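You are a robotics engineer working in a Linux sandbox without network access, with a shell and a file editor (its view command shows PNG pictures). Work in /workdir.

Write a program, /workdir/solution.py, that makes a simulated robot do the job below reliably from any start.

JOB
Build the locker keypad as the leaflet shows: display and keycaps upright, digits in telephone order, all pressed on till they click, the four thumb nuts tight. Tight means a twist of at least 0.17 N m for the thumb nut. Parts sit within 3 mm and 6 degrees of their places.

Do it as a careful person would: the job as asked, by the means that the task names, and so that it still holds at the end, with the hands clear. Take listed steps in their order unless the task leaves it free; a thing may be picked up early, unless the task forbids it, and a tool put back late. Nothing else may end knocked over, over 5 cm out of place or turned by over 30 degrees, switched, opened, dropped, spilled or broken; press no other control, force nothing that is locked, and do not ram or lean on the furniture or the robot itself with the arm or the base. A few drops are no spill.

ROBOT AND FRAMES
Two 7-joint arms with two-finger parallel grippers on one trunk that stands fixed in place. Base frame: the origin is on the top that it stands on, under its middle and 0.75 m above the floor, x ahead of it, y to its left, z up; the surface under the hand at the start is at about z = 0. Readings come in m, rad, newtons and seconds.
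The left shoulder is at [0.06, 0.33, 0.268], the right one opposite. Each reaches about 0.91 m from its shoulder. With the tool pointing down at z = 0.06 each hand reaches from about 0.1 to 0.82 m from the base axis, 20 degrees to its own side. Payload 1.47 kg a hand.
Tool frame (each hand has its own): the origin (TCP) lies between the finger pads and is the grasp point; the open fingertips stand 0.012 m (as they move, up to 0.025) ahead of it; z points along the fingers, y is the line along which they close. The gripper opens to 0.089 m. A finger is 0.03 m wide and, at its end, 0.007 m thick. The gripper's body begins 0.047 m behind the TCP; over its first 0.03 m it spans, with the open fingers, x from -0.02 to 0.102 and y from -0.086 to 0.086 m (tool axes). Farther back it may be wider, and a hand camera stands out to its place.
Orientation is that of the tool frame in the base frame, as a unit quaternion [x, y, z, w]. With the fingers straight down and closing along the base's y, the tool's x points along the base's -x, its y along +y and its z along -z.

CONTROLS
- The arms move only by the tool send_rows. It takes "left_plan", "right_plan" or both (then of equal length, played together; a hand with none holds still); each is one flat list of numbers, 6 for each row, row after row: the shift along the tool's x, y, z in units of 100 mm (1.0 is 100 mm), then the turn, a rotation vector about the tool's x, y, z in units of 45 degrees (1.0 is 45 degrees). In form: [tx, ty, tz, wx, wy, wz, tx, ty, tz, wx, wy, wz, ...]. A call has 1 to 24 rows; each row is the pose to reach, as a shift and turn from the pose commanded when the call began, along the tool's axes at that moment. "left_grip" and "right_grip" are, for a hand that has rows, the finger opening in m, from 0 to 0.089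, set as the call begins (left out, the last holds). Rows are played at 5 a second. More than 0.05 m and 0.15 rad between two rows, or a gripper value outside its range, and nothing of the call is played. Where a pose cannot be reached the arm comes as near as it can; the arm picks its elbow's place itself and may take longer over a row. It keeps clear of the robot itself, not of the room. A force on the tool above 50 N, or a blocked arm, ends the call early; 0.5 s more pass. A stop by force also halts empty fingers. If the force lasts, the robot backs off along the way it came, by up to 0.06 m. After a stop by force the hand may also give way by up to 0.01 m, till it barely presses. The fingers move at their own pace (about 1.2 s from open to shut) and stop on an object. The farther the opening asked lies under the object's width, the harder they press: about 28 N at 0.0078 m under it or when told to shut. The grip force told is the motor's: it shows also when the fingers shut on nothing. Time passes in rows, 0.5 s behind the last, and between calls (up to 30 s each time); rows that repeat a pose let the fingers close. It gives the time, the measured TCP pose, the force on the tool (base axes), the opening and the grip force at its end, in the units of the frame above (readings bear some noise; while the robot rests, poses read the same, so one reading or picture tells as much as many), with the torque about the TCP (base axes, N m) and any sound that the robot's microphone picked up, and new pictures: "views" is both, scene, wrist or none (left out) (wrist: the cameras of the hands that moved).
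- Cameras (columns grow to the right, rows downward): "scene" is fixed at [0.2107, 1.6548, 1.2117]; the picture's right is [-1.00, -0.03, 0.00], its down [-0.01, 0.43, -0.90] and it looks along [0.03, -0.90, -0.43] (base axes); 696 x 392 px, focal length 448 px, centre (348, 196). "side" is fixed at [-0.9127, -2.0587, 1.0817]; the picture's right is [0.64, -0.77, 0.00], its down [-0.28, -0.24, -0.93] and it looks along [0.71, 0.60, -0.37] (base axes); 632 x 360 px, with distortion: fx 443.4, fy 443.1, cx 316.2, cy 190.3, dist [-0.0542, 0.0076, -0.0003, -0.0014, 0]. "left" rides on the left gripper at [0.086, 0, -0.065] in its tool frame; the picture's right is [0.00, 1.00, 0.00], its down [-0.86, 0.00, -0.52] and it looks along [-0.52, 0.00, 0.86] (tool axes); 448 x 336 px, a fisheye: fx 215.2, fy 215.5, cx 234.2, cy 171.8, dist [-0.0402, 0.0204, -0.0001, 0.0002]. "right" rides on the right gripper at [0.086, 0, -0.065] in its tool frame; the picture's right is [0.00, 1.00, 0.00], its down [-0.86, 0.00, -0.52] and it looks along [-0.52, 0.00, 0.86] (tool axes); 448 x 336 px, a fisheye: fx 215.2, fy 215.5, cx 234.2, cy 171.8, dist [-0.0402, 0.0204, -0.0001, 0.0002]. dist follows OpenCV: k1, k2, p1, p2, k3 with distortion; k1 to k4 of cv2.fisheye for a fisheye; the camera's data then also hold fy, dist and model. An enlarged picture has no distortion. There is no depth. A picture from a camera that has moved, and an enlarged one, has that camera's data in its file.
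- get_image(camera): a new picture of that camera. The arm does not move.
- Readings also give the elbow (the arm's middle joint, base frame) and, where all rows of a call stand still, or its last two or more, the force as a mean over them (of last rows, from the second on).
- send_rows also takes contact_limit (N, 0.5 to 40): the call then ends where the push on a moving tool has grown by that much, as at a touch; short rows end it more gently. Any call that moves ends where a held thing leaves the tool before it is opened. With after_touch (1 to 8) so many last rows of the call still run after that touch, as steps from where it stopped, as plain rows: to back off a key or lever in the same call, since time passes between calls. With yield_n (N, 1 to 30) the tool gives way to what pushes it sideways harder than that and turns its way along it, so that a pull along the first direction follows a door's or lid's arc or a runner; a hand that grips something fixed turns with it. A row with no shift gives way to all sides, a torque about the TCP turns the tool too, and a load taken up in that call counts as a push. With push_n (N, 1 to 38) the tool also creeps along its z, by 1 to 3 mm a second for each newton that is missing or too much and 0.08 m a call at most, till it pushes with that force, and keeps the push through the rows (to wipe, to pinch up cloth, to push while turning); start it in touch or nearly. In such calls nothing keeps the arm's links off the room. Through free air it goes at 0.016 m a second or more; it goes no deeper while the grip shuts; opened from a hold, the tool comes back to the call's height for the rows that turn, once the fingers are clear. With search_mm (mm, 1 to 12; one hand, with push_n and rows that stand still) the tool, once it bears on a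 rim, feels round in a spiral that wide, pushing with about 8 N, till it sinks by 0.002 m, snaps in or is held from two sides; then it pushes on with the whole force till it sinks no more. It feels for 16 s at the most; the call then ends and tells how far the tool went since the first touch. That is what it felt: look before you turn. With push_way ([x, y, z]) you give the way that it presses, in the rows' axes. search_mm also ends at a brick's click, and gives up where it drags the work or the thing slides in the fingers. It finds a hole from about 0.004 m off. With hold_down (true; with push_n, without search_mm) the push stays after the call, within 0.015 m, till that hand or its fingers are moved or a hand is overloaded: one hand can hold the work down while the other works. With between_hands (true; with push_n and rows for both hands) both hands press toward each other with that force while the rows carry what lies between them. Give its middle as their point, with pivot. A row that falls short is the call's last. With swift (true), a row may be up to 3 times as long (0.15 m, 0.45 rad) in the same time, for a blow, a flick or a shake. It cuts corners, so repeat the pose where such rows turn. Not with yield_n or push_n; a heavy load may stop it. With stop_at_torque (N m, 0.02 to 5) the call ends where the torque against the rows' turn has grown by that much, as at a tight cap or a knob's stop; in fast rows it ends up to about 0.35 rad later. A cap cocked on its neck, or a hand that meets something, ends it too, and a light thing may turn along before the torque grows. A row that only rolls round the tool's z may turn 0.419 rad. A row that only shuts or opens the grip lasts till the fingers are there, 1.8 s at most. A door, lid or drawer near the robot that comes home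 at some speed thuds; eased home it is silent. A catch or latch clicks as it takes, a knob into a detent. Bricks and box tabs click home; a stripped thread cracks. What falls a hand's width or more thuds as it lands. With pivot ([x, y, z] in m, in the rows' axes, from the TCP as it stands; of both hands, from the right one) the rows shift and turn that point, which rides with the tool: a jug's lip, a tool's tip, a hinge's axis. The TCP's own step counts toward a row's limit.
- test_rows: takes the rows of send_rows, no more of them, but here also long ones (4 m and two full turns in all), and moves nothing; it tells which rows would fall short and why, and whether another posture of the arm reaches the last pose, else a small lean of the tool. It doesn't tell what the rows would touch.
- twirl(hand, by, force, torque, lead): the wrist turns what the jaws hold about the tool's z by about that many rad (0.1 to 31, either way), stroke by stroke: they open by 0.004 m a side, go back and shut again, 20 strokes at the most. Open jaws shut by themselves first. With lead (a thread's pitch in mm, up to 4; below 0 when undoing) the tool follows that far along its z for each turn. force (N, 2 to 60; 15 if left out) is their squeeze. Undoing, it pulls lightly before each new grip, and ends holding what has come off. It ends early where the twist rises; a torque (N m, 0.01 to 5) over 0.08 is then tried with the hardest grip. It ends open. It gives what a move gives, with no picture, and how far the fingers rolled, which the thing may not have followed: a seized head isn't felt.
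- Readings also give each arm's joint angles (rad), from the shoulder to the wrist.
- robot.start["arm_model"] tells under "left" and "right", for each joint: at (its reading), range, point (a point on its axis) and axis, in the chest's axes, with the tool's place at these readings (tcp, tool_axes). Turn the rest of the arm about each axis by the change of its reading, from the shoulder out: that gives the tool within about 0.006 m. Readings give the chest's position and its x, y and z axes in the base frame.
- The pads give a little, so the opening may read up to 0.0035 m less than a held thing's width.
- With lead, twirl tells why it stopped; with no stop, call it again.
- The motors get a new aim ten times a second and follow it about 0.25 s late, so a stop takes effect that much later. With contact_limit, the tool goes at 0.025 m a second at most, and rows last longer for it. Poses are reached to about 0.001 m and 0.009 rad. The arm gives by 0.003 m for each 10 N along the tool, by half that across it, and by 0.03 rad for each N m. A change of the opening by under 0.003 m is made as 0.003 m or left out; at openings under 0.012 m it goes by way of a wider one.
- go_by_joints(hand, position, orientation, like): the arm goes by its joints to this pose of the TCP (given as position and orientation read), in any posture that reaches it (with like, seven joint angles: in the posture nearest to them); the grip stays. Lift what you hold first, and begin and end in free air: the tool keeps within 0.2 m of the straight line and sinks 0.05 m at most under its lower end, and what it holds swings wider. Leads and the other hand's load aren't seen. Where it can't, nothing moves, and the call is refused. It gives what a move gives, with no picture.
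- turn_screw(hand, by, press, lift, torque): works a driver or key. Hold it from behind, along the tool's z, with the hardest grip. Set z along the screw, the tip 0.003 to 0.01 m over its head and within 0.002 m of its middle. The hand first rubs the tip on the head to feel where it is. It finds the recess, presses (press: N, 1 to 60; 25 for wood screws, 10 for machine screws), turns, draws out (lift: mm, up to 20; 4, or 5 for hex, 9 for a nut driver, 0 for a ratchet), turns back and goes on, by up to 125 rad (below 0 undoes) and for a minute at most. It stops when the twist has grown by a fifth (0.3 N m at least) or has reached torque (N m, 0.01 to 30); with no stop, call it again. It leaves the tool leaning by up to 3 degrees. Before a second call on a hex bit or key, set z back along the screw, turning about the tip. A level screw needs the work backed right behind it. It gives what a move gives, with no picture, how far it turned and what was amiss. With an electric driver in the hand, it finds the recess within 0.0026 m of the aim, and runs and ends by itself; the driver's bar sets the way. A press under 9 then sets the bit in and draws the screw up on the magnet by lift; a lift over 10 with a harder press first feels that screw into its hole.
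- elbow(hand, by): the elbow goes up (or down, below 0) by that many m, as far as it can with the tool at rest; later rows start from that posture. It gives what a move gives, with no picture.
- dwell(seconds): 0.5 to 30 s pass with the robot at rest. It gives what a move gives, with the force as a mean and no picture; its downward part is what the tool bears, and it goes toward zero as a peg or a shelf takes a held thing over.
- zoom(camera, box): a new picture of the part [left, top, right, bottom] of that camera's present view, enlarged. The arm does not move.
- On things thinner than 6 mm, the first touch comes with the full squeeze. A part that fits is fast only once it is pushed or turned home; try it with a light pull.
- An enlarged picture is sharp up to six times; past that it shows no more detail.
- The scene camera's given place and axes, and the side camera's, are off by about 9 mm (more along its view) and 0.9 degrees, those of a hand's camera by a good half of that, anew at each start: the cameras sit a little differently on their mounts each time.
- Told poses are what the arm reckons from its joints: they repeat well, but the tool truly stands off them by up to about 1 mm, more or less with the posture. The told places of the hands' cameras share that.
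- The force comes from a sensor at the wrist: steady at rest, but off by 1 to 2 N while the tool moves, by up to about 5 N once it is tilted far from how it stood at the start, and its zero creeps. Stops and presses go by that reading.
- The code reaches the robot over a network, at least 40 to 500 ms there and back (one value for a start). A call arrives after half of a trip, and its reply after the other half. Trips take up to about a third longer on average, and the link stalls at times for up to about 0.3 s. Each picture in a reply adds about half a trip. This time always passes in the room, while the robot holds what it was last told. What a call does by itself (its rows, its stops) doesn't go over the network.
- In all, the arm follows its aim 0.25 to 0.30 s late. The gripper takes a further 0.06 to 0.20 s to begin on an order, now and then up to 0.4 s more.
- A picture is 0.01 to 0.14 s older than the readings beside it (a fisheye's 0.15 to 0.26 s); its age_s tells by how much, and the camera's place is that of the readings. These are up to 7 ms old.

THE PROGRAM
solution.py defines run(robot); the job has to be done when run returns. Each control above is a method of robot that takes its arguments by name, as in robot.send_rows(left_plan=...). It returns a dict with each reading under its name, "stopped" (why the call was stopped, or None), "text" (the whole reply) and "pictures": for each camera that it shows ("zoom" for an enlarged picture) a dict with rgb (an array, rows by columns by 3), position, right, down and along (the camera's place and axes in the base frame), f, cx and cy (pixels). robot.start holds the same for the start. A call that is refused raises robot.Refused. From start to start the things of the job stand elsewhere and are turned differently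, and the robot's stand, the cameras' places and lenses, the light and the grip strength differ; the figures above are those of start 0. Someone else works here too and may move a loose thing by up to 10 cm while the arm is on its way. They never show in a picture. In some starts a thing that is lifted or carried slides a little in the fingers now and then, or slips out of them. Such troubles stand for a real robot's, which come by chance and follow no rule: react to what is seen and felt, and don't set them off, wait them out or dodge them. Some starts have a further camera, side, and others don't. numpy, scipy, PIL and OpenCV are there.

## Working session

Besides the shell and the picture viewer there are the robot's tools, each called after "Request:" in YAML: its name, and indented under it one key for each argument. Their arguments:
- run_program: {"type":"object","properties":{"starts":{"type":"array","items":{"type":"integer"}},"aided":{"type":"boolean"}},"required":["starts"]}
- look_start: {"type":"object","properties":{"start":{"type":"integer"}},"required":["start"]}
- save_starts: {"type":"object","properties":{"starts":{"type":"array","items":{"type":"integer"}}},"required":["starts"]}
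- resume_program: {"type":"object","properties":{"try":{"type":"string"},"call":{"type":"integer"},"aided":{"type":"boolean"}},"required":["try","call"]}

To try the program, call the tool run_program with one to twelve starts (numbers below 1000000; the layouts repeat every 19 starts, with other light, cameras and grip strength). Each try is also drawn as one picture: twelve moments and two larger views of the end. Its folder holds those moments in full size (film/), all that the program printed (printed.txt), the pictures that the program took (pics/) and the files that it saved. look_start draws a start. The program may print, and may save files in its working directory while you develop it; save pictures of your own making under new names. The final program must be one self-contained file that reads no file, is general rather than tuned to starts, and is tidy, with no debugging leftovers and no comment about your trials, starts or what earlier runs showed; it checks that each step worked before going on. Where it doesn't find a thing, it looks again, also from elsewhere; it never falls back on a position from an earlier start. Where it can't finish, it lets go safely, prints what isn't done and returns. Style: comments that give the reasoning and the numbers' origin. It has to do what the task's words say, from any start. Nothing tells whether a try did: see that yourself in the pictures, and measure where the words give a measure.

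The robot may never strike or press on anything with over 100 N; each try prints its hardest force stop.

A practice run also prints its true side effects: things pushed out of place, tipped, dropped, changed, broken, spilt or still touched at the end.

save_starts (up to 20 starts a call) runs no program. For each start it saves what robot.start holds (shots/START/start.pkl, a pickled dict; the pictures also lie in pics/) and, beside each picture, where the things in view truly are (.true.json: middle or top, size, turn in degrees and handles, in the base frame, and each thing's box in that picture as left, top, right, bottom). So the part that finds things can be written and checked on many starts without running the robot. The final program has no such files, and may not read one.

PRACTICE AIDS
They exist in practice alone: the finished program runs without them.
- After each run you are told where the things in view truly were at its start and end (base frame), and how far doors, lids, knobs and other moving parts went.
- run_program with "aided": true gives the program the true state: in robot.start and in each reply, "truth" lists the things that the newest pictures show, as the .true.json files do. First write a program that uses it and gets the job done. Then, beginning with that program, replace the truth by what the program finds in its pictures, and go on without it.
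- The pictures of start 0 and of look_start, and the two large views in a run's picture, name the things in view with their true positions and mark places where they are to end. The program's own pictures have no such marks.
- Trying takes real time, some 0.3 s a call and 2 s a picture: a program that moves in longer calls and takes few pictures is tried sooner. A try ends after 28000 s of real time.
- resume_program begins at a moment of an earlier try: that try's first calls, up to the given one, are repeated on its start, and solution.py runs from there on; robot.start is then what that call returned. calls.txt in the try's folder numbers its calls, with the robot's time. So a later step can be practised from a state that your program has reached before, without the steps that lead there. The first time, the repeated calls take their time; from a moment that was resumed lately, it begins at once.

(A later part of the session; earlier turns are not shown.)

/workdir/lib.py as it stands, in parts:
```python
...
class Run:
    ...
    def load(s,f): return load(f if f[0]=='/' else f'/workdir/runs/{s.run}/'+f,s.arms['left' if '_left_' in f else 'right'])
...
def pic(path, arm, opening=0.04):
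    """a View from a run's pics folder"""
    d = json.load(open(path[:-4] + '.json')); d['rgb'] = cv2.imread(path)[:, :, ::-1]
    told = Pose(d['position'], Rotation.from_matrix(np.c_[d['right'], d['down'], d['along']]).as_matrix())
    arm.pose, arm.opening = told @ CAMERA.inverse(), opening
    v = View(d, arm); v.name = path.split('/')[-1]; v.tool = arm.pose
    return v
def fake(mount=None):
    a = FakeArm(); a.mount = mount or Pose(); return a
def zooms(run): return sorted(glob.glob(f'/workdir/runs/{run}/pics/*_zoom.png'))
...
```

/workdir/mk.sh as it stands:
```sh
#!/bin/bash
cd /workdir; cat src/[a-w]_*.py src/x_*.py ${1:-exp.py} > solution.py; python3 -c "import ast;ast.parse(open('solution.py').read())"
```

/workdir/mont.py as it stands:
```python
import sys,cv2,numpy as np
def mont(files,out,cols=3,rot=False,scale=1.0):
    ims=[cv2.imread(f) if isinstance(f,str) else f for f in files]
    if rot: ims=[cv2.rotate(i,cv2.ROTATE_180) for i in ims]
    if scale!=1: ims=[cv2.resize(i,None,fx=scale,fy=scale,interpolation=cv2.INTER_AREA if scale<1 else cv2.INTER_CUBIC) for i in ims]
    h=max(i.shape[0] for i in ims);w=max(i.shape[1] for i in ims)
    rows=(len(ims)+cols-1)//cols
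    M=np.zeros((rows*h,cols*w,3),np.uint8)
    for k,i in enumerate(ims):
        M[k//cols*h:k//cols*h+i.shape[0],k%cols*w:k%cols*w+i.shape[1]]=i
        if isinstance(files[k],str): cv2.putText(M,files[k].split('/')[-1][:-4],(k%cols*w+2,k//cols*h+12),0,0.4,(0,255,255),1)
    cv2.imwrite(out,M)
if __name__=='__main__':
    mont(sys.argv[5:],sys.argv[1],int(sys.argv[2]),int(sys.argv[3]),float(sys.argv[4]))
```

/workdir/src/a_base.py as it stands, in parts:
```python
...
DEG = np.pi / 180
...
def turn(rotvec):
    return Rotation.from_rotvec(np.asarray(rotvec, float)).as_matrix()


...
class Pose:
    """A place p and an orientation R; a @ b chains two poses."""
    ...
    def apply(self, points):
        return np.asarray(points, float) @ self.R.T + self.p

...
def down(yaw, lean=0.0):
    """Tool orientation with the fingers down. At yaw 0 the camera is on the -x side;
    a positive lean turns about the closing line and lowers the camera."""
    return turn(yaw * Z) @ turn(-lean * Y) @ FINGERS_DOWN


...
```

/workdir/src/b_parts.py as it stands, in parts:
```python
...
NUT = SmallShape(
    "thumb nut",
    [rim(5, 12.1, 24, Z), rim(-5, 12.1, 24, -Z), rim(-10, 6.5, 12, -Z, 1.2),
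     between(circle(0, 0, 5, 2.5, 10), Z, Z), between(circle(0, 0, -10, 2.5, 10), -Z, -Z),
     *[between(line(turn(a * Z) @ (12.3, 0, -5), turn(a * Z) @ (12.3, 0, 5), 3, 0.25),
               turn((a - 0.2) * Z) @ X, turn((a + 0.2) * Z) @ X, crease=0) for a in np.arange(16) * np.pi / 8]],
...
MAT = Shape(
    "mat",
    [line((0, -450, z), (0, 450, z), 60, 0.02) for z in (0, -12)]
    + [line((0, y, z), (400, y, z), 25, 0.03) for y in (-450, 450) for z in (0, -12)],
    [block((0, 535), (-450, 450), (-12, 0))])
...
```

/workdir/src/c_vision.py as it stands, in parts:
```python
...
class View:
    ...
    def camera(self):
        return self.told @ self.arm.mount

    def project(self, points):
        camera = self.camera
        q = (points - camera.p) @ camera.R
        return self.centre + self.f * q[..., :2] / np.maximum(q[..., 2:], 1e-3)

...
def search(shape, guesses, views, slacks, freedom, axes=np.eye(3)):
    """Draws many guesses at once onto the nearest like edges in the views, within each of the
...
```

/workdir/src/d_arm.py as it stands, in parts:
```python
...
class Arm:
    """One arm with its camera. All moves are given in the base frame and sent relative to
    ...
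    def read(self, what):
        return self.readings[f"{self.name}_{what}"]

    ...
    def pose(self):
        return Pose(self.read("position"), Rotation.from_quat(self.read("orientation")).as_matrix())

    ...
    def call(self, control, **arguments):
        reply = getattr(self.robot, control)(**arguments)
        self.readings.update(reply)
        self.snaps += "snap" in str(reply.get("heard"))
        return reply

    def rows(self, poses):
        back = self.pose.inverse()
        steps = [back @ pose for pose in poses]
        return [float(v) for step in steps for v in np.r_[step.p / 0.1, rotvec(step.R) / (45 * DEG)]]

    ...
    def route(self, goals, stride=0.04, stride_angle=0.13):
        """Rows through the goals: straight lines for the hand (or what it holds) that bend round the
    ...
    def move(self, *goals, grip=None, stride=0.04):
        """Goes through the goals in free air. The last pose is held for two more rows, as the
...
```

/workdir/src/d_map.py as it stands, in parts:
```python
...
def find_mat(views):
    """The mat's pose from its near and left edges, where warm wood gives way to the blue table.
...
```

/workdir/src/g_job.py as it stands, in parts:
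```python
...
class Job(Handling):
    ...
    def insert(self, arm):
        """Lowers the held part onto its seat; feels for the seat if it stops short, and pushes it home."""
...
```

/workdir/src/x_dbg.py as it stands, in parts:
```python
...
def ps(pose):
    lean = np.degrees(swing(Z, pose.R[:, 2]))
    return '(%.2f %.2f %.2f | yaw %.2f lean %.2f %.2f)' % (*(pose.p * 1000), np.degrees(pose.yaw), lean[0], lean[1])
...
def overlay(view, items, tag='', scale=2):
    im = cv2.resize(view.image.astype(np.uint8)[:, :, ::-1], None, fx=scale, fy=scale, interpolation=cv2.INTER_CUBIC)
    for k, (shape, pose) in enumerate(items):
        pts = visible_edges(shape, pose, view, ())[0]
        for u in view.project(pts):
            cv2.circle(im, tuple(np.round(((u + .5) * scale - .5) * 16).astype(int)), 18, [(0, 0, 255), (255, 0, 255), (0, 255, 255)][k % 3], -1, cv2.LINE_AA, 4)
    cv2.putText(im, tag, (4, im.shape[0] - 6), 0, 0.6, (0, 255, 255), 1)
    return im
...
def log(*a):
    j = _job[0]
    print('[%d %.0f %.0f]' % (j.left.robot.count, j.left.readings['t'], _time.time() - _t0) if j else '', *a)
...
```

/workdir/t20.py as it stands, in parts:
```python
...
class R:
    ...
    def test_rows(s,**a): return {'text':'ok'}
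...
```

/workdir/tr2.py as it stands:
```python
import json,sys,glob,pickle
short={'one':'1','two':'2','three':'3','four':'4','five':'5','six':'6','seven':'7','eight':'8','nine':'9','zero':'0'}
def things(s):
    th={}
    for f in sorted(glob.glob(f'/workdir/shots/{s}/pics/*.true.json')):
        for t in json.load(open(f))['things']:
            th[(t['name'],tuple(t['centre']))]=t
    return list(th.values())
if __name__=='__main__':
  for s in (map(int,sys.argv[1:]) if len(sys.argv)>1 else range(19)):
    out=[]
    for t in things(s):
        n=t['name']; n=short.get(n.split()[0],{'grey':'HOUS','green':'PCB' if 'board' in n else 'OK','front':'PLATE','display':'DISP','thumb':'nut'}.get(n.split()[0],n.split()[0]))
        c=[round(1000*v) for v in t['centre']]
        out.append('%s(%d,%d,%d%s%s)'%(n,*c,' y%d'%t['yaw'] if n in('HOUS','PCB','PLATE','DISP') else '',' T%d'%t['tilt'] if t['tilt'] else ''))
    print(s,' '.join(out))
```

```bash
cd /workdir; cat > t21.py <<'E'
from lib import *
v=[pic(z,fake()) for z in zooms('031_start52')]
m=find_mat(v); print(ps(m))
mont([overlay(x,[(MAT,m)],'',1) for x in v],'/tmp/m.jpg',4,False,0.8)
print(json.load(open('runs/031_start52/pics/000_right.json'))['position'])
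E
python3 t21.py
```

```text
(206.68 -17.35 11.24 | yaw 0.42 lean -0.31 0.09)
[0.1645, -0.6831, 0.3292]
```

View /tmp/m.jpg

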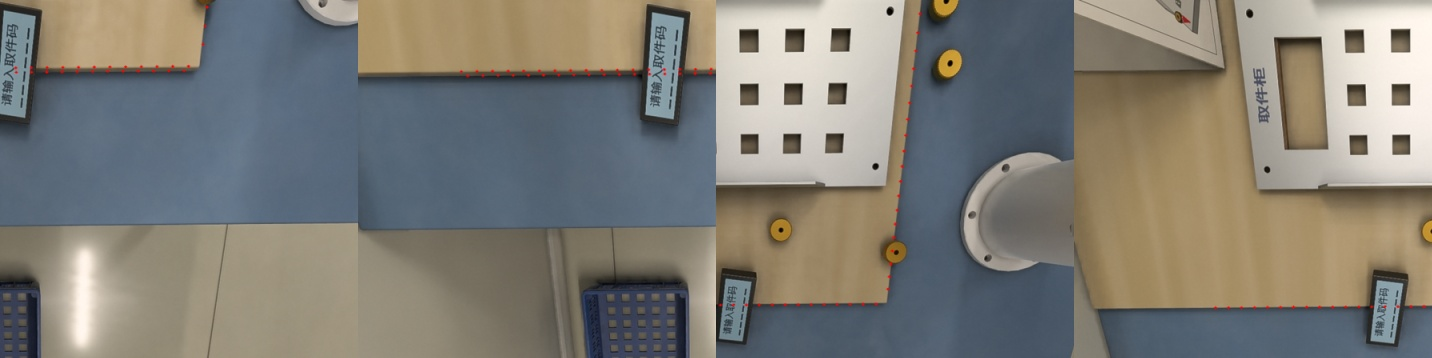

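Request:
save_starts:
  starts: [900000,900001,900002,900003,900004,900005,900006,900007,900008,900009,900010,900011,900012,900013,900014,900015,900016,900017,900018,900019]

```text
shots/900000: start.pkl, pics/000_scene.true.json, pics/000_right.true.json, pics/000_left.true.json, pics/000_side.true.json
shots/900001: start.pkl, pics/000_scene.true.json, pics/000_right.true.json, pics/000_left.true.json, pics/000_side.true.json
shots/900002: start.pkl, pics/000_scene.true.json, pics/000_right.true.json, pics/000_left.true.json, pics/000_side.true.json
shots/900003: start.pkl, pics/000_scene.true.json, pics/000_right.true.json, pics/000_left.true.json, pics/000_side.true.json
shots/900004: start.pkl, pics/000_scene.true.json, pics/000_right.true.json, pics/000_left.true.json, pics/000_side.true.json
shots/900005: start.pkl, pics/000_scene.true.json, pics/000_right.true.json, pics/000_left.true.json, pics/000_side.true.json
shots/900006: start.pkl, pics/000_scene.true.json, pics/000_right.true.json, pics/000_left.true.json, pics/000_side.true.json
shots/900007: start.pkl, pics/000_scene.true.json, pics/000_right.true.json, pics/000_left.true.json, pics/000_side.true.json
shots/900008: start.pkl, pics/000_scene.true.json, pics/000_right.true.json, pics/000_left.true.json, pics/000_side.true.json
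shots/900009: start.pkl, pics/000_scene.true.json, pics/000_right.true.json, pics/000_left.true.json, pics/000_side.true.json
shots/900010: start.pkl, pics/000_scene.true.json, pics/000_right.true.json, pics/000_left.true.json, pics/000_side.true.json
shots/900011: start.pkl, pics/000_scene.true.json, pics/000_right.true.json, pics/000_left.true.json, pics/000_side.true.json
shots/900012: start.pkl, pics/000_scene.true.json, pics/000_right.true.json, pics/000_left.true.json, pics/000_side.true.json
shots/900013: start.pkl, pics/000_scene.true.json, pics/000_right.true.json, pics/000_left.true.json, pics/000_side.true.json
shots/900014: start.pkl, pics/000_scene.true.json, pics/000_right.true.json, pics/000_left.true.json, pics/000_side.true.json
shots/900015: start.pkl, pics/000_scene.true.json, pics/000_right.true.json, pics/000_left.true.json, pics/000_side.true.json
shots/900016: start.pkl, pics/000_scene.true.json, pics/000_right.true.json, pics/000_left.true.json, pics/000_side.true.json
shots/900017: start.pkl, pics/000_scene.true.json, pics/000_right.true.json, pics/000_left.true.json, pics/000_side.true.json
shots/900018: start.pkl, pics/000_scene.true.json, pics/000_right.true.json, pics/000_left.true.json, pics/000_side.true.json
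shots/900019: start.pkl, pics/000_scene.true.json, pics/000_right.true.json, pics/000_left.true.json, pics/000_side.true.json
```

```bash
cd /workdir; python3 - <<'E'
import pickle,glob,json,numpy as np,sys
sys.path.insert(0,'.')
from tr2 import things
np.set_printoptions(precision=2,suppress=True,linewidth=200)
for k in range(900000,900020):
    d=pickle.load(open(f'shots/{k}/start.pkl','rb'))
    h=[t for t in things(k) if 'housing' in t['name']]
    print(k,k%19,h and (h[0]['centre'],h[0]['yaw']),*[str(np.array(d[a+'_position']))+str(np.array(d[a+'_joint angles'])) for a in('left','right')], np.array(d['left_orientation']), np.array(d['right_orientation']))
for r in sorted(glob.glob('runs/0[23]*_start*')):
    s=int(r.split('start')[1])
    if s<19: continue
    try: print(s,s%19,[np.round(np.array(json.load(open(f'{r}/pics/000_{a}.json'))['position'])+[0.086,0,-0.065],2).tolist() for a in('left','right')])
    except Exception as e: pass
E
```

```text
900000 8 ([0.345, 0.215, 0.032], 94.0) [0.37 0.28 0.33][ 0.87 -0.67 -0.49  2.24 -0.29  1.51 -2.66] [ 0.39 -0.07  0.3 ][ 0.63 -0.2   0.04  2.06  0.01  1.28 -2.47] [ 0.  1.  0. -0.] [0. 1. 0. 0.]
900001 9 ([0.37, 0.08, 0.032], -90.0) [0.53 0.09 0.35][ 0.11  0.19  0.43  1.48 -0.08  1.49 -2.6 ] [ 0.47 -0.35  0.29][ 1.4  -0.73 -1.09  2.07 -0.64  1.48 -2.64] [0. 1. 0. 0.] [-0.  1. -0.  0.]
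900002 10 ([0.37, -0.02, 0.032], -90.0) [0.46 0.02 0.35][ 0.41  0.1   0.27  1.56 -0.03  1.48 -2.47] [ 0.35 -0.35  0.34][ 1.16 -1.   -0.68  2.24 -0.57  1.75 -2.51] [0. 1. 0. 0.] [ 0.  1. -0.  0.]
900003 11 ([0.37, 0.08, 0.032], -90.0) [0.38 0.08 0.33][ 0.78 -0.25 -0.11  1.99 -0.03  1.4  -2.46] [ 0.4  -0.22  0.27][ 1.47 -0.73 -0.9   2.27 -0.56  1.41 -2.33] [-0.  1.  0.  0.] [-0.  1. -0.  0.]
900004 12 ([0.37, 0.18, 0.032], -90.0) [0.37 0.14 0.35][ 0.82 -0.4  -0.2   2.08 -0.08  1.45 -2.5 ] [ 0.44 -0.15  0.28][ 1.42 -0.34 -0.87  2.11 -0.27  1.27 -2.47] [0. 1. 0. 0.] [0. 1. 0. 0.]
900005 13 ([0.37, -0.02, 0.032], -90.0) [0.46 0.05 0.26][ 0.49  0.04  0.12  1.91 -0.01  1.19 -2.53] [ 0.35 -0.3   0.34][ 1.21 -0.95 -0.66  2.25 -0.53  1.7  -2.43] [-0.  1.  0.  0.] [-0.  1. -0.  0.]
900006 14 ([0.37, -0.02, 0.032], -90.0) [0.51 0.02 0.31][ 0.22  0.26  0.45  1.51 -0.11  1.4  -2.47] [ 0.38 -0.27  0.32][ 1.25 -0.81 -0.72  2.25 -0.5   1.56 -2.43] [-0.  1.  0.  0.] [0. 1. 0. 0.]
900007 15 ([0.37, -0.07, 0.032], -90.0) [ 0.32 -0.03  0.36][ 0.84 -0.12  0.09  1.78  0.01  1.48 -2.21] [ 0.22 -0.7   0.28][-1.12 -0.26 -0.03  2.16 -0.01  1.24  2.  ] [ 0.  1. -0.  0.] [0. 1. 0. 0.]
900008 16 ([0.37, 0.18, 0.032], -90.0) [0.42 0.2  0.32][ 1.44 -0.58 -0.83  2.09 -0.42  1.48 -2.4 ] [ 0.38 -0.1   0.33][ 0.87 -0.29 -0.2   2.04 -0.06  1.38 -2.46] [0. 1. 0. 0.] [-0.  1. -0.  0.]
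900009 17 ([0.37, 0.08, 0.032], -90.0) [0.43 0.18 0.3 ][ 1.13 -0.35 -0.64  2.12 -0.21  1.31 -2.56] [ 0.34 -0.19  0.35][ 1.13 -0.62 -0.46  2.17 -0.26  1.54 -2.39] [0. 1. 0. 0.] [0. 1. 0. 0.]
900010 18 ([0.37, 0.18, 0.032], -90.0) [0.4  0.24 0.27][ 1.68 -1.03 -0.96  2.28 -0.78  1.61 -2.14] [ 0.37 -0.13  0.33][ 1.09 -0.43 -0.42  2.13 -0.17  1.41 -2.41] [0. 1. 0. 0.] [-0.  1.  0.  0.]
900011 0 ([0.331, -0.008, 0.032], 83.0) [0.46 0.01 0.28][ 0.45  0.12  0.23  1.76 -0.03  1.26 -2.46] [ 0.39 -0.39  0.35][-1.03 -0.62  0.59  2.13  0.33  1.55  2.6 ] [-0.  1.  0.  0.] [-0.  1.  0.  0.]
900012 1 ([0.37, 0.18, 0.032], -90.0) [0.41 0.22 0.26][ 1.32 -0.62 -0.82  2.29 -0.45  1.33 -2.43] [ 0.38 -0.1   0.31][ 0.84 -0.29 -0.18  2.11 -0.05  1.32 -2.46] [0. 1. 0. 0.] [-0.  1. -0.  0.]
900013 2 ([0.37, 0.08, 0.032], -90.0) [0.45 0.09 0.26][ 0.48 -0.04  0.07  1.99  0.    1.19 -2.59] [ 0.43 -0.25  0.31][ 1.52 -0.73 -0.93  2.11 -0.56  1.54 -2.38] [-0.  1.  0.  0.] [0. 1. 0. 0.]
900014 3 ([0.37, 0.08, 0.032], -90.0) [0.38 0.08 0.3 ][ 0.78 -0.25 -0.12  2.08 -0.03  1.31 -2.46] [ 0.36 -0.29  0.32][ 1.33 -0.95 -0.73  2.25 -0.57  1.68 -2.36] [-0.  1.  0. -0.] [-0.  1.  0.  0.]
900015 4 ([0.37, 0.18, 0.032], -90.0) [0.4  0.24 0.27][ 1.68 -1.02 -0.96  2.27 -0.78  1.61 -2.14] [ 0.43 -0.17  0.29][ 1.36 -0.39 -0.81  2.11 -0.29  1.32 -2.48] [-0.  1.  0. -0.] [-0.  1.  0.  0.]
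900016 5 ([0.37, 0.08, 0.032], -90.0) [0.38 0.09 0.33][ 0.78 -0.26 -0.12  2.02 -0.03  1.38 -2.47] [ 0.44 -0.24  0.35][ 1.53 -0.63 -0.93  1.97 -0.5   1.58 -2.44] [-0.  1.  0.  0.] [ 0.  1. -0.  0.]
900017 6 ([0.37, -0.07, 0.032], -90.0) [ 0.39 -0.05  0.33][ 0.73  0.07  0.13  1.67 -0.01  1.41 -2.28] [ 0.4  -0.42  0.28][-0.93 -0.51  0.56  2.31  0.27  1.29  2.63] [0. 1. 0. 0.] [-0.  1.  0.  0.]
900018 7 ([0.37, -0.02, 0.032], -90.0) [0.32 0.03 0.36][ 0.72 -0.27  0.12  1.93  0.03  1.48 -2.31] [ 0.43 -0.43  0.28][-1.12 -0.47  0.72  2.22  0.31  1.29  2.59] [-0.  1.  0.  0.] [-0.  1.  0.  0.]
900019 8 ([0.345, 0.215, 0.032], 94.0) [0.4  0.23 0.28][ 1.33 -0.69 -0.81  2.27 -0.48  1.41 -2.41] [ 0.38 -0.09  0.33][ 0.8  -0.26 -0.13  2.03 -0.04  1.37 -2.46] [0. 1. 0. 0.] [ 0.  1. -0.  0.]
19 0 [[0.39, 0.03, 0.3], [0.47, -0.47, 0.29]]
21 2 [[0.45, 0.09, 0.27], [0.38, -0.26, 0.33]]
24 5 [[0.38, 0.08, 0.33], [0.34, -0.2, 0.35]]
28 9 [[0.38, 0.09, 0.32], [0.5, -0.33, 0.26]]
30 11 [[0.45, 0.1, 0.28], [0.41, -0.21, 0.33]]
31 12 [[0.36, 0.15, 0.36], [0.36, -0.15, 0.33]]
33 14 [[0.46, 0.0, 0.36], [0.37, -0.27, 0.35]]
34 15 [[0.39, 0.04, 0.3], [0.39, -0.41, 0.31]]
35 16 [[0.4, 0.23, 0.29], [0.38, -0.09, 0.35]]
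36 17 [[0.37, 0.13, 0.31], [0.37, -0.14, 0.31]]
38 0 [[0.39, 0.06, 0.33], [0.43, -0.36, 0.3]]
42 4 [[0.4, 0.24, 0.28], [0.37, -0.12, 0.32]]
43 5 [[0.37, 0.12, 0.36], [0.45, -0.23, 0.27]]
45 7 [[0.46, -0.0, 0.35], [0.42, -0.42, 0.34]]
47 9 [[0.38, 0.11, 0.33], [0.39, -0.24, 0.34]]
50 12 [[0.41, 0.21, 0.26], [0.35, -0.18, 0.36]]
52 14 [[0.46, 0.03, 0.23], [0.25, -0.68, 0.26]]
54 16 [[0.36, 0.16, 0.33], [0.36, -0.15, 0.31]]
```

```bash
cd /workdir; cat > exp3.py <<'E'

def run(robot):
    import sys, os, json; sys.stdout = open('log.txt', 'w', buffering=1)
    k = int(os.getcwd().split('start')[1]) % 19
    readings = dict(robot.start)
    arm = Arm(robot, 'left', readings)
    arm.move(Pose(arm.pose.p, down(90 * DEG)))
    arm.move(Pose((0.42, 0.40, 0.25), down(150 * DEG)))
    arm.call('elbow', hand='left', by=0.15)
    print(arm.read('joint angles'), arm.read('elbow'))
    z = {0: 0.03, 1: 0.03, 2: 0.1, 3: 0.17, 4: 0.26, 5: 0.03}[k]
    yaws = {0: (180, 90), 1: (30, 270), 5: (330, 135)}.get(k, (180, 60))
    out = []
    for yaw, lr, lt in itertools.product(yaws, (-20, 0, 15, 30, 45, 60), (0, 30, -30, 55)):
        if np.hypot(lr, lt) > 72: continue
        # a positive lr takes the wrist outward (+x)
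        R = turn(lr * DEG * Y + lt * DEG * X) @ down(yaw * DEG)
        for name, rs in (('in', np.arange(0.36, 0.05, -0.015)), ('out', np.arange(0.4, 0.84, 0.03))):
            if name == 'out' and (lt not in (0, 30) or yaw != yaws[0]): continue
            first = Pose((0.06 + rs[0], 0.33, z), R)
            lead = arm.route([first], 0.3, 1.0) if False else arm.route([first])
            lead = [lead[round(i)] for i in np.linspace(0, len(lead) - 1, 4)[1:-1]]
            poses = lead + [Pose((0.06 + r, 0.33, z), R) for r in rs]
            t = _time.time()
            text = robot.test_rows(left_plan=arm.rows(poses[:24]))['text']
            print(json.dumps([z, yaw, lr, lt, name, round(_time.time() - t, 1), text]))
E
./mk.sh exp3.py
```

```text
(no output)
```

Request:
run_program:
  starts: [0,1,2,3,4,5]

```text
start 0: the program ran to its end; ended at 19 s after 61 calls; force stops 0; side effects: none; picture: runs/033_start0/film.png
truly, at the start (base frame, m): grey keypad housing middle [0.331, -0.008, 0.032], turned 83.0 degrees; green circuit board middle [0.36, -0.21, 0.025], turned -90.0 degrees; front plate middle [0.37, 0.215, 0.035], turned -90.0 degrees; display middle [0.541, 0.369, 0.021], turned -131.0 degrees; thumb nut middle [0.183, 0.449, 0.008], turned 80.0 degrees; thumb nut middle [0.258, 0.369, 0.02], turned 10.0 degrees; thumb nut middle [0.344, 0.328, 0.02], turned 161.0 degrees; thumb nut middle [0.333, 0.429, 0.02], turned -45.0 degrees; one keycap middle [0.373, -0.412, 0.02], turned -75.0 degrees; two keycap middle [0.229, -0.49, 0.014], turned 40.0 degrees; three keycap middle [0.539, -0.465, 0.02], turned -111.0 degrees; four keycap middle [0.188, -0.181, 0.015], turned -85.0 degrees; five keycap middle [0.534, -0.397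, 0.02], turned -163.0 degrees; six keycap middle [0.311, -0.443, 0.02], turned -4.0 degrees; seven keycap middle [0.21, -0.435, 0.02], turned 119.0 degrees; eight keycap middle [0.544, -0.311, 0.02], turned 40.0 degrees
truly, at the end (base frame, m): grey keypad housing middle [0.331, -0.008, 0.032], turned 83.0 degrees; green circuit board middle [0.36, -0.21, 0.025], turned -90.0 degrees; front plate middle [0.37, 0.215, 0.035], turned -90.0 degrees; display middle [0.541, 0.369, 0.021], turned -131.0 degrees; thumb nut middle [0.183, 0.449, 0.008], turned 80.0 degrees; thumb nut middle [0.258, 0.369, 0.02], turned 10.0 degrees; thumb nut middle [0.344, 0.328, 0.02], turned 161.0 degrees; thumb nut middle [0.333, 0.429, 0.02], turned -45.0 degrees; one keycap middle [0.373, -0.412, 0.02], turned -75.0 degrees; two keycap middle [0.229, -0.49, 0.014], turned 40.0 degrees; three keycap middle [0.539, -0.465, 0.02], turned -111.0 degrees; four keycap middle [0.188, -0.181, 0.015], turned -85.0 degrees; five keycap middle [0.534, -0.397, 0.02], turned -163.0 degrees; six keycap middle [0.311, -0.443, 0.02], turned -4.0 degrees; seven keycap middle [0.21, -0.435, 0.02], turned 119.0 degrees; eight keycap middle [0.544, -0.311, 0.02], turned 40.0 degrees

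start 1: the program ran to its end; ended at 16 s after 61 calls; force stops 0; side effects: none; picture: runs/033_start1/film.png
truly, at the start (base frame, m): grey keypad housing middle [0.37, 0.18, 0.032], turned -90.0 degrees; green circuit board middle [0.36, -0.01, 0.025], turned -90.0 degrees; front plate middle [0.37, 0.415, 0.035], turned -90.0 degrees; display middle [0.472, 0.611, 0.021], turned 130.0 degrees; thumb nut middle [0.161, 0.454, 0.008], turned -119.0 degrees; thumb nut middle [0.164, 0.503, 0.008], turned -39.0 degrees; thumb nut middle [0.312, 0.579, 0.02], turned -97.0 degrees; thumb nut middle [0.16, 0.61, 0.008], turned 115.0 degrees; one keycap middle [0.374, -0.134, 0.02], turned 31.0 degrees; two keycap middle [0.176, -0.272, 0.008], turned 5.0 degrees; three keycap middle [0.532, -0.076, 0.02], turned 170.0 degrees; four keycap middle [0.317, -0.164, 0.02], turned 115.0 degrees; five keycap middle [0.55, -0.215, 0.02], turned 82.0 degrees; six keycap middle [0.204, -0.223, 0.02], turned 105.0 degrees; seven keycap middle [0.275, -0.289, 0.008], turned -78.0 degrees; eight keycap middle [0.445, -0.171, 0.02], turned -74.0 degrees
truly, at the end (base frame, m): grey keypad housing middle [0.37, 0.18, 0.032], turned -90.0 degrees; green circuit board middle [0.36, -0.01, 0.025], turned -90.0 degrees; front plate middle [0.37, 0.415, 0.035], turned -90.0 degrees; display middle [0.472, 0.611, 0.021], turned 130.0 degrees; thumb nut middle [0.161, 0.454, 0.008], turned -119.0 degrees; thumb nut middle [0.164, 0.503, 0.008], turned -39.0 degrees; thumb nut middle [0.312, 0.579, 0.02], turned -97.0 degrees; thumb nut middle [0.16, 0.61, 0.008], turned 115.0 degrees; one keycap middle [0.374, -0.134, 0.02], turned 31.0 degrees; two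 keycap middle [0.176, -0.272, 0.008], turned 5.0 degrees; three keycap middle [0.532, -0.076, 0.02], turned 170.0 degrees; four keycap middle [0.317, -0.164, 0.02], turned 115.0 degrees; five keycap middle [0.55, -0.215, 0.02], turned 82.0 degrees; six keycap middle [0.204, -0.223, 0.02], turned 105.0 degrees; seven keycap middle [0.275, -0.289, 0.008], turned -78.0 degrees; eight keycap middle [0.445, -0.171, 0.02], turned -74.0 degrees

start 2: the program ran to its end; ended at 14 s after 61 calls; force stops 0; side effects: none; picture: runs/033_start2/film.png
truly, at the start (base frame, m): grey keypad housing middle [0.37, 0.08, 0.032], turned -90.0 degrees; green circuit board middle [0.36, -0.11, 0.025], turned -90.0 degrees; front plate middle [0.37, 0.315, 0.035], turned -90.0 degrees; display middle [0.524, 0.542, 0.019], turned -141.0 degrees; thumb nut middle [0.19, 0.301, 0.01], turned 89.0 degrees; thumb nut middle [0.184, 0.361, 0.008], turned 61.0 degrees; thumb nut middle [0.308, 0.201, 0.02], turned -113.0 degrees; thumb nut middle [0.213, 0.452, 0.02], turned 76.0 degrees; one keycap middle [0.428, -0.294, 0.02], turned -41.0 degrees; two keycap middle [0.171, -0.187, 0.008], turned 175.0 degrees; three keycap middle [0.543, -0.238, 0.02], turned 63.0 degrees; four keycap middle [0.249, -0.388, 0.008], turned 94.0 degrees; five keycap middle [0.436, -0.361, 0.02], turned 168.0 degrees; six keycap middle [0.306, -0.378, 0.017], turned 19.0 degrees; seven keycap middle [0.168, 0.034, 0.008], turned -52.0 degrees; eight keycap middle [0.49, -0.303, 0.02], turned -77.0 degrees
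truly, at the end (base frame, m): grey keypad housing middle [0.37, 0.08, 0.032], turned -90.0 degrees; green circuit board middle [0.36, -0.11, 0.025], turned -90.0 degrees; front plate middle [0.37, 0.315, 0.035], turned -90.0 degrees; display middle [0.524, 0.542, 0.019], turned -141.0 degrees; thumb nut middle [0.19, 0.301, 0.01], turned 89.0 degrees; thumb nut middle [0.184, 0.361, 0.008], turned 61.0 degrees; thumb nut middle [0.308, 0.201, 0.02], turned -113.0 degrees; thumb nut middle [0.213, 0.452, 0.02], turned 76.0 degrees; one keycap middle [0.428, -0.294, 0.02], turned -41.0 degrees; two keycap middle [0.171, -0.187, 0.008], turned 175.0 degrees; three keycap middle [0.543, -0.238, 0.02], turned 63.0 degrees; four keycap middle [0.249, -0.388, 0.008], turned 94.0 degrees; five keycap middle [0.436, -0.361, 0.02], turned 168.0 degrees; six keycap middle [0.306, -0.378, 0.017], turned 19.0 degrees; seven keycap middle [0.168, 0.034, 0.008], turned -52.0 degrees; eight keycap middle [0.49, -0.303, 0.02], turned -77.0 degrees

start 3: the program ran to its end; ended at 24 s after 61 calls; force stops 0; side effects: none; picture: runs/033_start3/film.png
truly, at the start (base frame, m): grey keypad housing middle [0.37, 0.08, 0.032], turned -90.0 degrees; green circuit board middle [0.36, -0.11, 0.025], turned -90.0 degrees; front plate middle [0.37, 0.315, 0.035], turned -90.0 degrees; display middle [0.396, 0.536, 0.02], turned 63.0 degrees; thumb nut middle [0.176, 0.303, 0.008], turned -88.0 degrees; thumb nut middle [0.228, 0.461, 0.02], turned -152.0 degrees; thumb nut middle [0.179, 0.251, 0.008], turned -43.0 degrees; thumb nut middle [0.268, 0.512, 0.02], turned -156.0 degrees; one keycap middle [0.517, -0.301, 0.02], turned 34.0 degrees; two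 keycap middle [0.296, -0.357, 0.02], turned -76.0 degrees; three keycap middle [0.411, -0.27, 0.02], turned 112.0 degrees; four keycap middle [0.206, -0.279, 0.02], turned 83.0 degrees; five keycap middle [0.489, -0.381, 0.015], turned -1.0 degrees; six keycap middle [0.263, -0.299, 0.02], turned -34.0 degrees; seven keycap middle [0.328, -0.225, 0.02], turned -87.0 degrees; eight keycap middle [0.559, -0.208, 0.02], turned 123.0 degrees
truly, at the end (base frame, m): grey keypad housing middle [0.37, 0.08, 0.032], turned -90.0 degrees; green circuit board middle [0.36, -0.11, 0.025], turned -90.0 degrees; front plate middle [0.37, 0.315, 0.035], turned -90.0 degrees; display middle [0.396, 0.536, 0.02], turned 63.0 degrees; thumb nut middle [0.176, 0.303, 0.008], turned -88.0 degrees; thumb nut middle [0.228, 0.461, 0.02], turned -152.0 degrees; thumb nut middle [0.179, 0.251, 0.008], turned -43.0 degrees; thumb nut middle [0.268, 0.512, 0.02], turned -156.0 degrees; one keycap middle [0.517, -0.301, 0.02], turned 34.0 degrees; two keycap middle [0.296, -0.357, 0.02], turned -76.0 degrees; three keycap middle [0.411, -0.27, 0.02], turned 112.0 degrees; four keycap middle [0.206, -0.279, 0.02], turned 83.0 degrees; five keycap middle [0.489, -0.381, 0.015], turned -1.0 degrees; six keycap middle [0.263, -0.299, 0.02], turned -34.0 degrees; seven keycap middle [0.328, -0.225, 0.02], turned -87.0 degrees; eight keycap middle [0.559, -0.208, 0.02], turned 123.0 degrees

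start 4: the program ran to its end; ended at 38 s after 61 calls; force stops 0; side effects: none; picture: runs/033_start4/film.png
truly, at the start (base frame, m): grey keypad housing middle [0.37, 0.18, 0.032], turned -90.0 degrees; green circuit board middle [0.36, -0.01, 0.025], turned -90.0 degrees; front plate middle [0.37, 0.415, 0.035], turned -90.0 degrees; display middle [0.568, 0.569, 0.021], turned -83.0 degrees; thumb nut middle [0.164, 0.27, 0.008], turned -168.0 degrees; thumb nut middle [0.178, 0.415, 0.008], turned -132.0 degrees; thumb nut middle [0.174, 0.487, 0.008], turned -70.0 degrees; thumb nut middle [0.162, 0.599, 0.008], turned -96.0 degrees; one keycap middle [0.535, -0.125, 0.02], turned 155.0 degrees; two keycap middle [0.224, -0.203, 0.02], turned 116.0 degrees; three keycap middle [0.36, -0.252, 0.02], turned 44.0 degrees; four keycap middle [0.184, -0.042, 0.015], turned -44.0 degrees; five keycap middle [0.512, -0.191, 0.02], turned 145.0 degrees; six keycap middle [0.171, -0.179, 0.008], turned 95.0 degrees; seven keycap middle [0.275, -0.288, 0.008], turned 175.0 degrees; eight keycap middle [0.547, -0.285, 0.014], turned 170.0 degrees
truly, at the end (base frame, m): grey keypad housing middle [0.37, 0.18, 0.032], turned -90.0 degrees; green circuit board middle [0.36, -0.01, 0.025], turned -90.0 degrees; front plate middle [0.37, 0.415, 0.035], turned -90.0 degrees; display middle [0.568, 0.569, 0.021], turned -83.0 degrees; thumb nut middle [0.164, 0.27, 0.008], turned -168.0 degrees; thumb nut middle [0.178, 0.415, 0.008], turned -132.0 degrees; thumb nut middle [0.174, 0.487, 0.008], turned -70.0 degrees; thumb nut middle [0.162, 0.599, 0.008], turned -96.0 degrees; one keycap middle [0.535, -0.125, 0.02], turned 155.0 degrees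; two keycap middle [0.224, -0.203, 0.02], turned 116.0 degrees; three keycap middle [0.36, -0.252, 0.02], turned 44.0 degrees; four keycap middle [0.184, -0.042, 0.015], turned -44.0 degrees; five keycap middle [0.512, -0.191, 0.02], turned 145.0 degrees; six keycap middle [0.171, -0.179, 0.008], turned 95.0 degrees; seven keycap middle [0.275, -0.288, 0.008], turned 175.0 degrees; eight keycap middle [0.547, -0.285, 0.014], turned 170.0 degrees

start 5: the program ran to its end; ended at 17 s after 61 calls; force stops 0; side effects: none; picture: runs/033_start5/film.png
truly, at the start (base frame, m): grey keypad housing middle [0.37, 0.08, 0.032], turned -90.0 degrees; green circuit board middle [0.36, -0.11, 0.025], turned -90.0 degrees; front plate middle [0.37, 0.315, 0.035], turned -90.0 degrees; display middle [0.488, 0.436, 0.021], turned -5.0 degrees; thumb nut middle [0.168, 0.499, 0.008], turned -119.0 degrees; thumb nut middle [0.326, 0.494, 0.02], turned 82.0 degrees; thumb nut middle [0.177, 0.255, 0.012], turned 88.0 degrees; thumb nut middle [0.169, 0.427, 0.008], turned -38.0 degrees; one keycap middle [0.397, -0.335, 0.02], turned 124.0 degrees; two keycap middle [0.311, -0.384, 0.014], turned -173.0 degrees; three keycap middle [0.558, -0.353, 0.02], turned 71.0 degrees; four keycap middle [0.249, -0.215, 0.02], turned -145.0 degrees; five keycap middle [0.489, -0.327, 0.02], turned 0.0 degrees; six keycap middle [0.179, 0.048, 0.008], turned 24.0 degrees; seven keycap middle [0.168, -0.22, 0.008], turned 173.0 degrees; eight keycap middle [0.524, -0.232, 0.02], turned -29.0 degrees
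truly, at the end (base frame, m): grey keypad housing middle [0.37, 0.08, 0.032], turned -90.0 degrees; green circuit board middle [0.36, -0.11, 0.025], turned -90.0 degrees; front plate middle [0.37, 0.315, 0.035], turned -90.0 degrees; display middle [0.488, 0.436, 0.021], turned -5.0 degrees; thumb nut middle [0.168, 0.499, 0.008], turned -119.0 degrees; thumb nut middle [0.326, 0.494, 0.02], turned 82.0 degrees; thumb nut middle [0.177, 0.255, 0.012], turned 88.0 degrees; thumb nut middle [0.169, 0.427, 0.008], turned -38.0 degrees; one keycap middle [0.397, -0.335, 0.02], turned 124.0 degrees; two keycap middle [0.311, -0.384, 0.014], turned -173.0 degrees; three keycap middle [0.558, -0.353, 0.02], turned 71.0 degrees; four keycap middle [0.249, -0.215, 0.02], turned -145.0 degrees; five keycap middle [0.489, -0.327, 0.02], turned 0.0 degrees; six keycap middle [0.179, 0.048, 0.008], turned 24.0 degrees; seven keycap middle [0.168, -0.22, 0.008], turned 173.0 degrees; eight keycap middle [0.524, -0.232, 0.02], turned -29.0 degrees
```

```bash
cd /workdir; head -4 runs/033_start0/log.txt | cut -c1-500; cat > t22.py <<'E'
from lib import *
import re
rows=[]
for f in sorted(glob.glob('runs/033_*/log.txt')):
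    for l in open(f).readlines()[1:]:
        z,yaw,lr,lt,name,t,text=json.loads(l)
        rs=np.arange(0.36,0.05,-0.015) if name=='in' else np.arange(0.4,0.84,0.03)
        m=re.search(r'fall short: row ([\d, ]+)',text)
        bad=[int(x) for x in re.findall(r'\d+',m.group(1))] if m else []
        why=re.search(r'\(row \d+: ([^;]+);',text)
        R = turn(lr * DEG * Y + lt * DEG * X) @ down(yaw * DEG)
        first=min(bad) if bad else 99
        k=first-3-1  # last good index
        r=rs[min(k,len(rs)-1)] if k>=0 else np.nan
        w=Pose((r,0,z-0.268),R).apply(-0.247*Z)
        rows.append((name,z,yaw,lr,lt,round(r,3),round(np.hypot(*w[:2]),3),round(w[2],3),why.group(1)[:26] if why else ''))
import collections
for name in('in','out'):
    g=collections.defaultdict(list)
    for r in rows:
        if r[0]==name: g[(r[1],r[2])].append(r)
    for k,v in g.items():
        print(name,k)
        for lt in (0,30,-30,55):
            s=' '.join('%d:%.3f/%.3f%s'%(r[3],r[5],r[6],{'t':'B','j':'J'+r[8][6:7]}.get(r[8][:1],r[8][:3])) for r in v if r[4]==lt)
            if s: print('   lt',lt,s)
E
python3 t22.py
```

```text
[0.059, -0.372, -0.222, 2.339, -0.089, 1.171, -0.634] [0.002, 0.3449, 0.56]
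[0.03, 180, -20, 0, "in", 1.3, "left hand would fall short: row 9, 10, 11, 12, 13, 14, 15, 16, 17, 18, 19, 20, 21, 22, 23 (row 9: the arm would meet the robot's body; short by 0.011 m and 0.0 rad; no clear posture reaches the last pose from here)"]
[0.03, 180, -20, 0, "out", 1.4, "left hand would fall short: row 17 (row 17: the arm is stretched; short by 0.016 m and 0.0 rad; no clear posture reaches the last pose from here; it does with the tool turned by [0.0, -0.524, 0.0] rad about the base axes)"]
[0.03, 180, -20, 30, "in", 1.4, "left hand would fall short: row 14, 15, 16, 17, 18, 19, 20, 21, 22, 23 (row 14: joint 4 at its end (1 is at the shoulder); short by 0.013 m and 0.0 rad; no clear posture reaches the last pose from here)"]
in (0.03, 180)
   lt 0 -20:0.285/0.201B 0:0.180/0.180J4 15:0.120/0.184B 30:0.090/0.213B 45:0.090/0.265B 60:0.090/0.304B
   lt 30 -20:0.210/0.177J4 0:0.120/0.172B 15:0.105/0.206B 30:0.090/0.239B 45:0.090/0.279B 60:0.075/0.296B
   lt -30 -20:0.210/0.177J4 0:0.120/0.172B 15:0.105/0.206B 30:0.090/0.239B 45:0.090/0.279B 60:0.075/0.296B
   lt 55 -20:0.150/0.213B 0:0.105/0.228B 15:0.090/0.247B 30:0.090/0.274B 45:0.090/0.299B
in (0.03, 90)
   lt 0 -20:0.285/0.201B 0:0.180/0.180J4 15:0.150/0.214B 30:0.135/0.258B 45:0.135/0.310B 60:0.120/0.334B
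   lt 30 -20:0.210/0.177J4 0:0.165/0.206B 15:0.150/0.244B 30:0.135/0.279B 45:0.135/0.321B 60:0.120/0.339B
   lt -30 -20:0.210/0.177J4 0:0.165/0.206B 15:0.150/0.244B 30:0.135/0.279B 45:0.135/0.321B 60:0.120/0.339B
   lt 55 -20:0.180/0.226B 0:0.150/0.252B 15:0.150/0.286B 30:0.135/0.308B 45:0.135/0.336B
in (0.03, 30)
   lt 0 -20:0.225/0.141B 0:0.180/0.180J4 15:0.135/0.199B 30:0.120/0.243B 45:0.120/0.295B 60:0.105/0.319B
   lt 30 -20:0.210/0.177J4 0:0.135/0.183B 15:0.120/0.218B 30:0.120/0.265B 45:0.105/0.293B 60:0.105/0.325B
   lt -30 -20:0.210/0.177B 0:0.180/0.218B 15:0.150/0.244B 30:0.120/0.265B 45:0.120/0.307B 60:0.120/0.339B
   lt 55 -20:0.150/0.213B 0:0.135/0.243B 15:0.120/0.265B 30:0.120/0.296B 45:0.105/0.311B
in (0.03, 270)
   lt 0 -20:0.195/0.111B 0:0.180/0.180J4 15:0.150/0.214B 30:0.135/0.258B 45:0.135/0.310B 60:0.120/0.334B
   lt 30 -20:0.225/0.188B 0:0.165/0.206B 15:0.150/0.244B 30:0.135/0.279B 45:0.135/0.321B 60:0.120/0.339B
   lt -30 -20:0.210/0.177J4 0:0.165/0.206B 15:0.150/0.244B 30:0.135/0.279B 45:0.135/0.321B 60:0.120/0.339B
   lt 55 -20:0.180/0.226B 0:0.150/0.252B 15:0.150/0.286B 30:0.135/0.308B 45:0.135/0.336B
in (0.1, 180)
   lt 0 -20:0.255/0.171J4 0:0.150/0.150J2 15:0.105/0.169B 30:0.075/0.198B 45:0.075/0.250B 60:0.075/0.289B
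   lt 30 -20:0.150/0.139B 0:0.120/0.172B 15:0.105/0.206B 30:0.105/0.252B 45:0.105/0.293B 60:0.105/0.325B
   lt -30 -20:0.210/0.177J2 0:0.120/0.172B 15:0.105/0.206B 30:0.105/0.252B 45:0.105/0.293B 60:0.105/0.325B
   lt 55 -20:0.120/0.204B 0:0.105/0.228B 15:0.105/0.256B 30:0.120/0.296B 45:0.120/0.323B
in (0.1, 60)
   lt 0 -20:0.255/0.171J4 0:0.150/0.150J2 15:0.135/0.199B 30:0.135/0.258B 45:0.120/0.295B 60:0.120/0.334B
   lt 30 -20:0.180/0.157B 0:0.150/0.194B 15:0.135/0.231B 30:0.120/0.265B 45:0.120/0.307B 60:0.105/0.325B
   lt -30 -20:0.210/0.177J2 0:0.135/0.183B 15:0.135/0.231B 30:0.135/0.279B 45:0.120/0.307B 60:0.120/0.339B
   lt 55 -20:0.165/0.219B 0:0.150/0.252B 15:0.135/0.275B 30:0.120/0.296B 45:0.120/0.323B
in (0.17, 180)
   lt 0 -20:0.195/0.111J2 0:0.135/0.135B 15:0.105/0.169B 30:0.090/0.213B 45:0.075/0.250B 60:0.075/0.289B
   lt 30 -20:0.150/0.139B 0:0.120/0.172B 15:0.090/0.194B 30:0.090/0.239B 45:0.090/0.279B 60:0.090/0.311B
   lt -30 -20:0.165/0.147B 0:0.120/0.172B 15:0.105/0.206B 30:0.090/0.239B 45:0.090/0.279B 60:0.090/0.311B
   lt 55 -20:0.135/0.208B 0:0.090/0.221B 15:0.090/0.247B 30:0.105/0.285B 45:0.105/0.311B
in (0.17, 60)
   lt 0 -20:0.195/0.111J2 0:0.135/0.135B 15:0.135/0.199B 30:0.120/0.243B 45:0.105/0.280B 60:0.105/0.319B
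   lt 30 -20:0.165/0.147B 0:0.150/0.194B 15:0.120/0.218B 30:0.120/0.265B 45:0.120/0.307B 60:0.105/0.325B
   lt -30 -20:0.180/0.157B 0:0.135/0.183B 15:0.135/0.231B 30:0.120/0.265B 45:0.120/0.307B 60:0.105/0.325B
   lt 55 -20:0.165/0.219B 0:0.135/0.243B 15:0.120/0.265B 30:0.120/0.296B 45:0.120/0.323B
in (0.26, 180)
   lt 0 -20:0.120/0.036B 0:0.090/0.090B 15:0.090/0.154B 30:0.090/0.213B 45:0.090/0.265B 60:0.090/0.304B
   lt 30 -20:0.120/0.127B 0:0.090/0.153B 15:0.090/0.194B 30:0.075/0.226B 45:0.075/0.266B 60:0.075/0.296B
   lt -30 -20:0.135/0.133B 0:0.090/0.153B 15:0.075/0.183B 30:0.090/0.239B 45:0.090/0.279B 60:0.090/0.311B
   lt 55 -20:0.120/0.204B 0:0.090/0.221B 15:0.090/0.247B 30:0.090/0.274B 45:0.090/0.299B
in (0.26, 60)
   lt 0 -20:0.165/0.081B 0:0.120/0.120B 15:0.120/0.184B 30:0.120/0.243B 45:0.105/0.280B 60:0.090/0.304B
   lt 30 -20:0.150/0.139B 0:0.135/0.183B 15:0.120/0.218B 30:0.120/0.265B 45:0.105/0.293B 60:0.090/0.311B
   lt -30 -20:0.135/0.133B 0:0.135/0.183B 15:0.135/0.231B 30:0.135/0.279B 45:0.120/0.307B 60:0.105/0.325B
   lt 55 -20:0.150/0.213B 0:0.135/0.243B 15:0.120/0.265B 30:0.120/0.296B 45:0.105/0.311B
in (0.03, 330)
   lt 0 -20:0.195/0.111B 0:0.195/0.195J4 15:0.150/0.214J4 30:0.120/0.243B 45:0.120/0.295B 60:0.105/0.319B
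   lt 30 -20:0.330/0.277B 0:0.180/0.218B 15:0.150/0.244B 30:0.120/0.265B 45:0.120/0.307B 60:0.120/0.339B
   lt -30 -20:0.210/0.177J4 0:0.135/0.183B 15:0.120/0.218B 30:0.120/0.265B 45:0.105/0.293B 60:0.105/0.325B
   lt 55 -20:nan/nanB 0:0.150/0.252B 15:0.120/0.265B 30:0.090/0.274B 45:0.105/0.311B
in (0.03, 135)
   lt 0 -20:0.285/0.201B 0:0.180/0.180J4 15:0.135/0.199B 30:0.135/0.258B 45:0.120/0.295B 60:0.120/0.334B
   lt 30 -20:0.210/0.177J4 0:0.135/0.183B 15:0.120/0.218B 30:0.135/0.279B 45:0.135/0.321B 60:0.120/0.339B
   lt -30 -20:0.210/0.177J4 0:0.150/0.194B 15:0.135/0.231B 30:0.135/0.279B 45:0.120/0.307B 60:0.120/0.339B
   lt 55 -20:0.150/0.213B 0:0.120/0.235B 15:0.120/0.265B 30:0.120/0.296B 45:0.135/0.336B
out (0.03, 180)
   lt 0 -20:0.790/0.706B 0:0.700/0.700B 15:0.640/0.704B 30:0.580/0.704B 45:0.520/0.695B 60:0.460/0.674B
   lt 30 -20:0.790/0.720B 0:0.700/0.711B 15:0.640/0.712B 30:0.580/0.708B 45:0.520/0.695B 60:0.460/0.671B
out (0.03, 30)
   lt 0 -20:0.790/0.706B 0:0.700/0.700B 15:0.640/0.704B 30:0.580/0.704B 45:0.520/0.695B 60:0.460/0.674B
   lt 30 -20:0.790/0.720B 0:0.700/0.711B 15:0.640/0.712B 30:0.580/0.708B 45:0.520/0.695B 60:0.460/0.671B
out (0.1, 180)
   lt 0 -20:0.790/0.706B 0:0.700/0.700B 15:0.640/0.704B 30:0.580/0.704B 45:0.520/0.695B 60:0.460/0.674B
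   lt 30 -20:0.790/0.720B 0:0.700/0.711B 15:0.640/0.712B 30:0.580/0.708B 45:0.520/0.695B 60:0.460/0.671B
out (0.17, 180)
   lt 0 -20:0.790/0.706B 0:0.700/0.700B 15:0.640/0.704B 30:0.550/0.674B 45:0.490/0.665B 60:0.460/0.674B
   lt 30 -20:0.760/0.690B 0:0.700/0.711B 15:0.610/0.682B 30:0.550/0.678B 45:0.490/0.666B 60:0.460/0.671B
out (0.26, 180)
   lt 0 -20:0.760/0.676B 0:0.670/0.670B 15:0.610/0.674B 30:0.520/0.644B 45:0.490/0.665B 60:0.430/0.644B
   lt 30 -20:0.760/0.690B 0:0.670/0.681B 15:0.610/0.682B 30:0.550/0.678B 45:0.490/0.666B 60:0.460/0.671B
out (0.03, 330)
   lt 0 -20:0.790/0.706B 0:0.700/0.700B 15:0.640/0.704B 30:0.580/0.704B 45:0.520/0.695B 60:0.460/0.674B
   lt 30 -20:0.790/0.720B 0:0.700/0.711B 15:0.640/0.712B 30:0.580/0.708B 45:0.520/0.695B 60:0.460/0.671B
```

```bash
cd /workdir; cat > t23.py <<'E'
from lib import *
ims=[]
for n in (45,46,52,53,56,57,79,80,54,55,47,48):
    f=glob.glob('runs/031_start54/v%03d_*.pkl'%n)[0]; v=load(f); s,p,R=pickle.load(open('runs/031_start54/p%03d.pkl'%n,'rb'))
    u=v.project(p); r=int(v.f*0.022/np.linalg.norm(v.camera.p-p))
    for items in ([],[(NUT,Pose(p,R))]):
        im=overlay(v,items,'',3); c=((u+.5)*3).astype(int); im=cv2.copyMakeBorder(im,500,500,500,500,0); im=im[c[1]-3*r+500:c[1]+3*r+500,c[0]-3*r+500:c[0]+3*r+500]
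        im=cv2.resize(im,(240,240),interpolation=cv2.INTER_AREA); cv2.putText(im,str(n),(3,14),0,0.5,(0,255,255),1); ims.append(im)
mont(ims,'/tmp/m.jpg',6)
E
python3 t23.py
```

```text
(no output)
```

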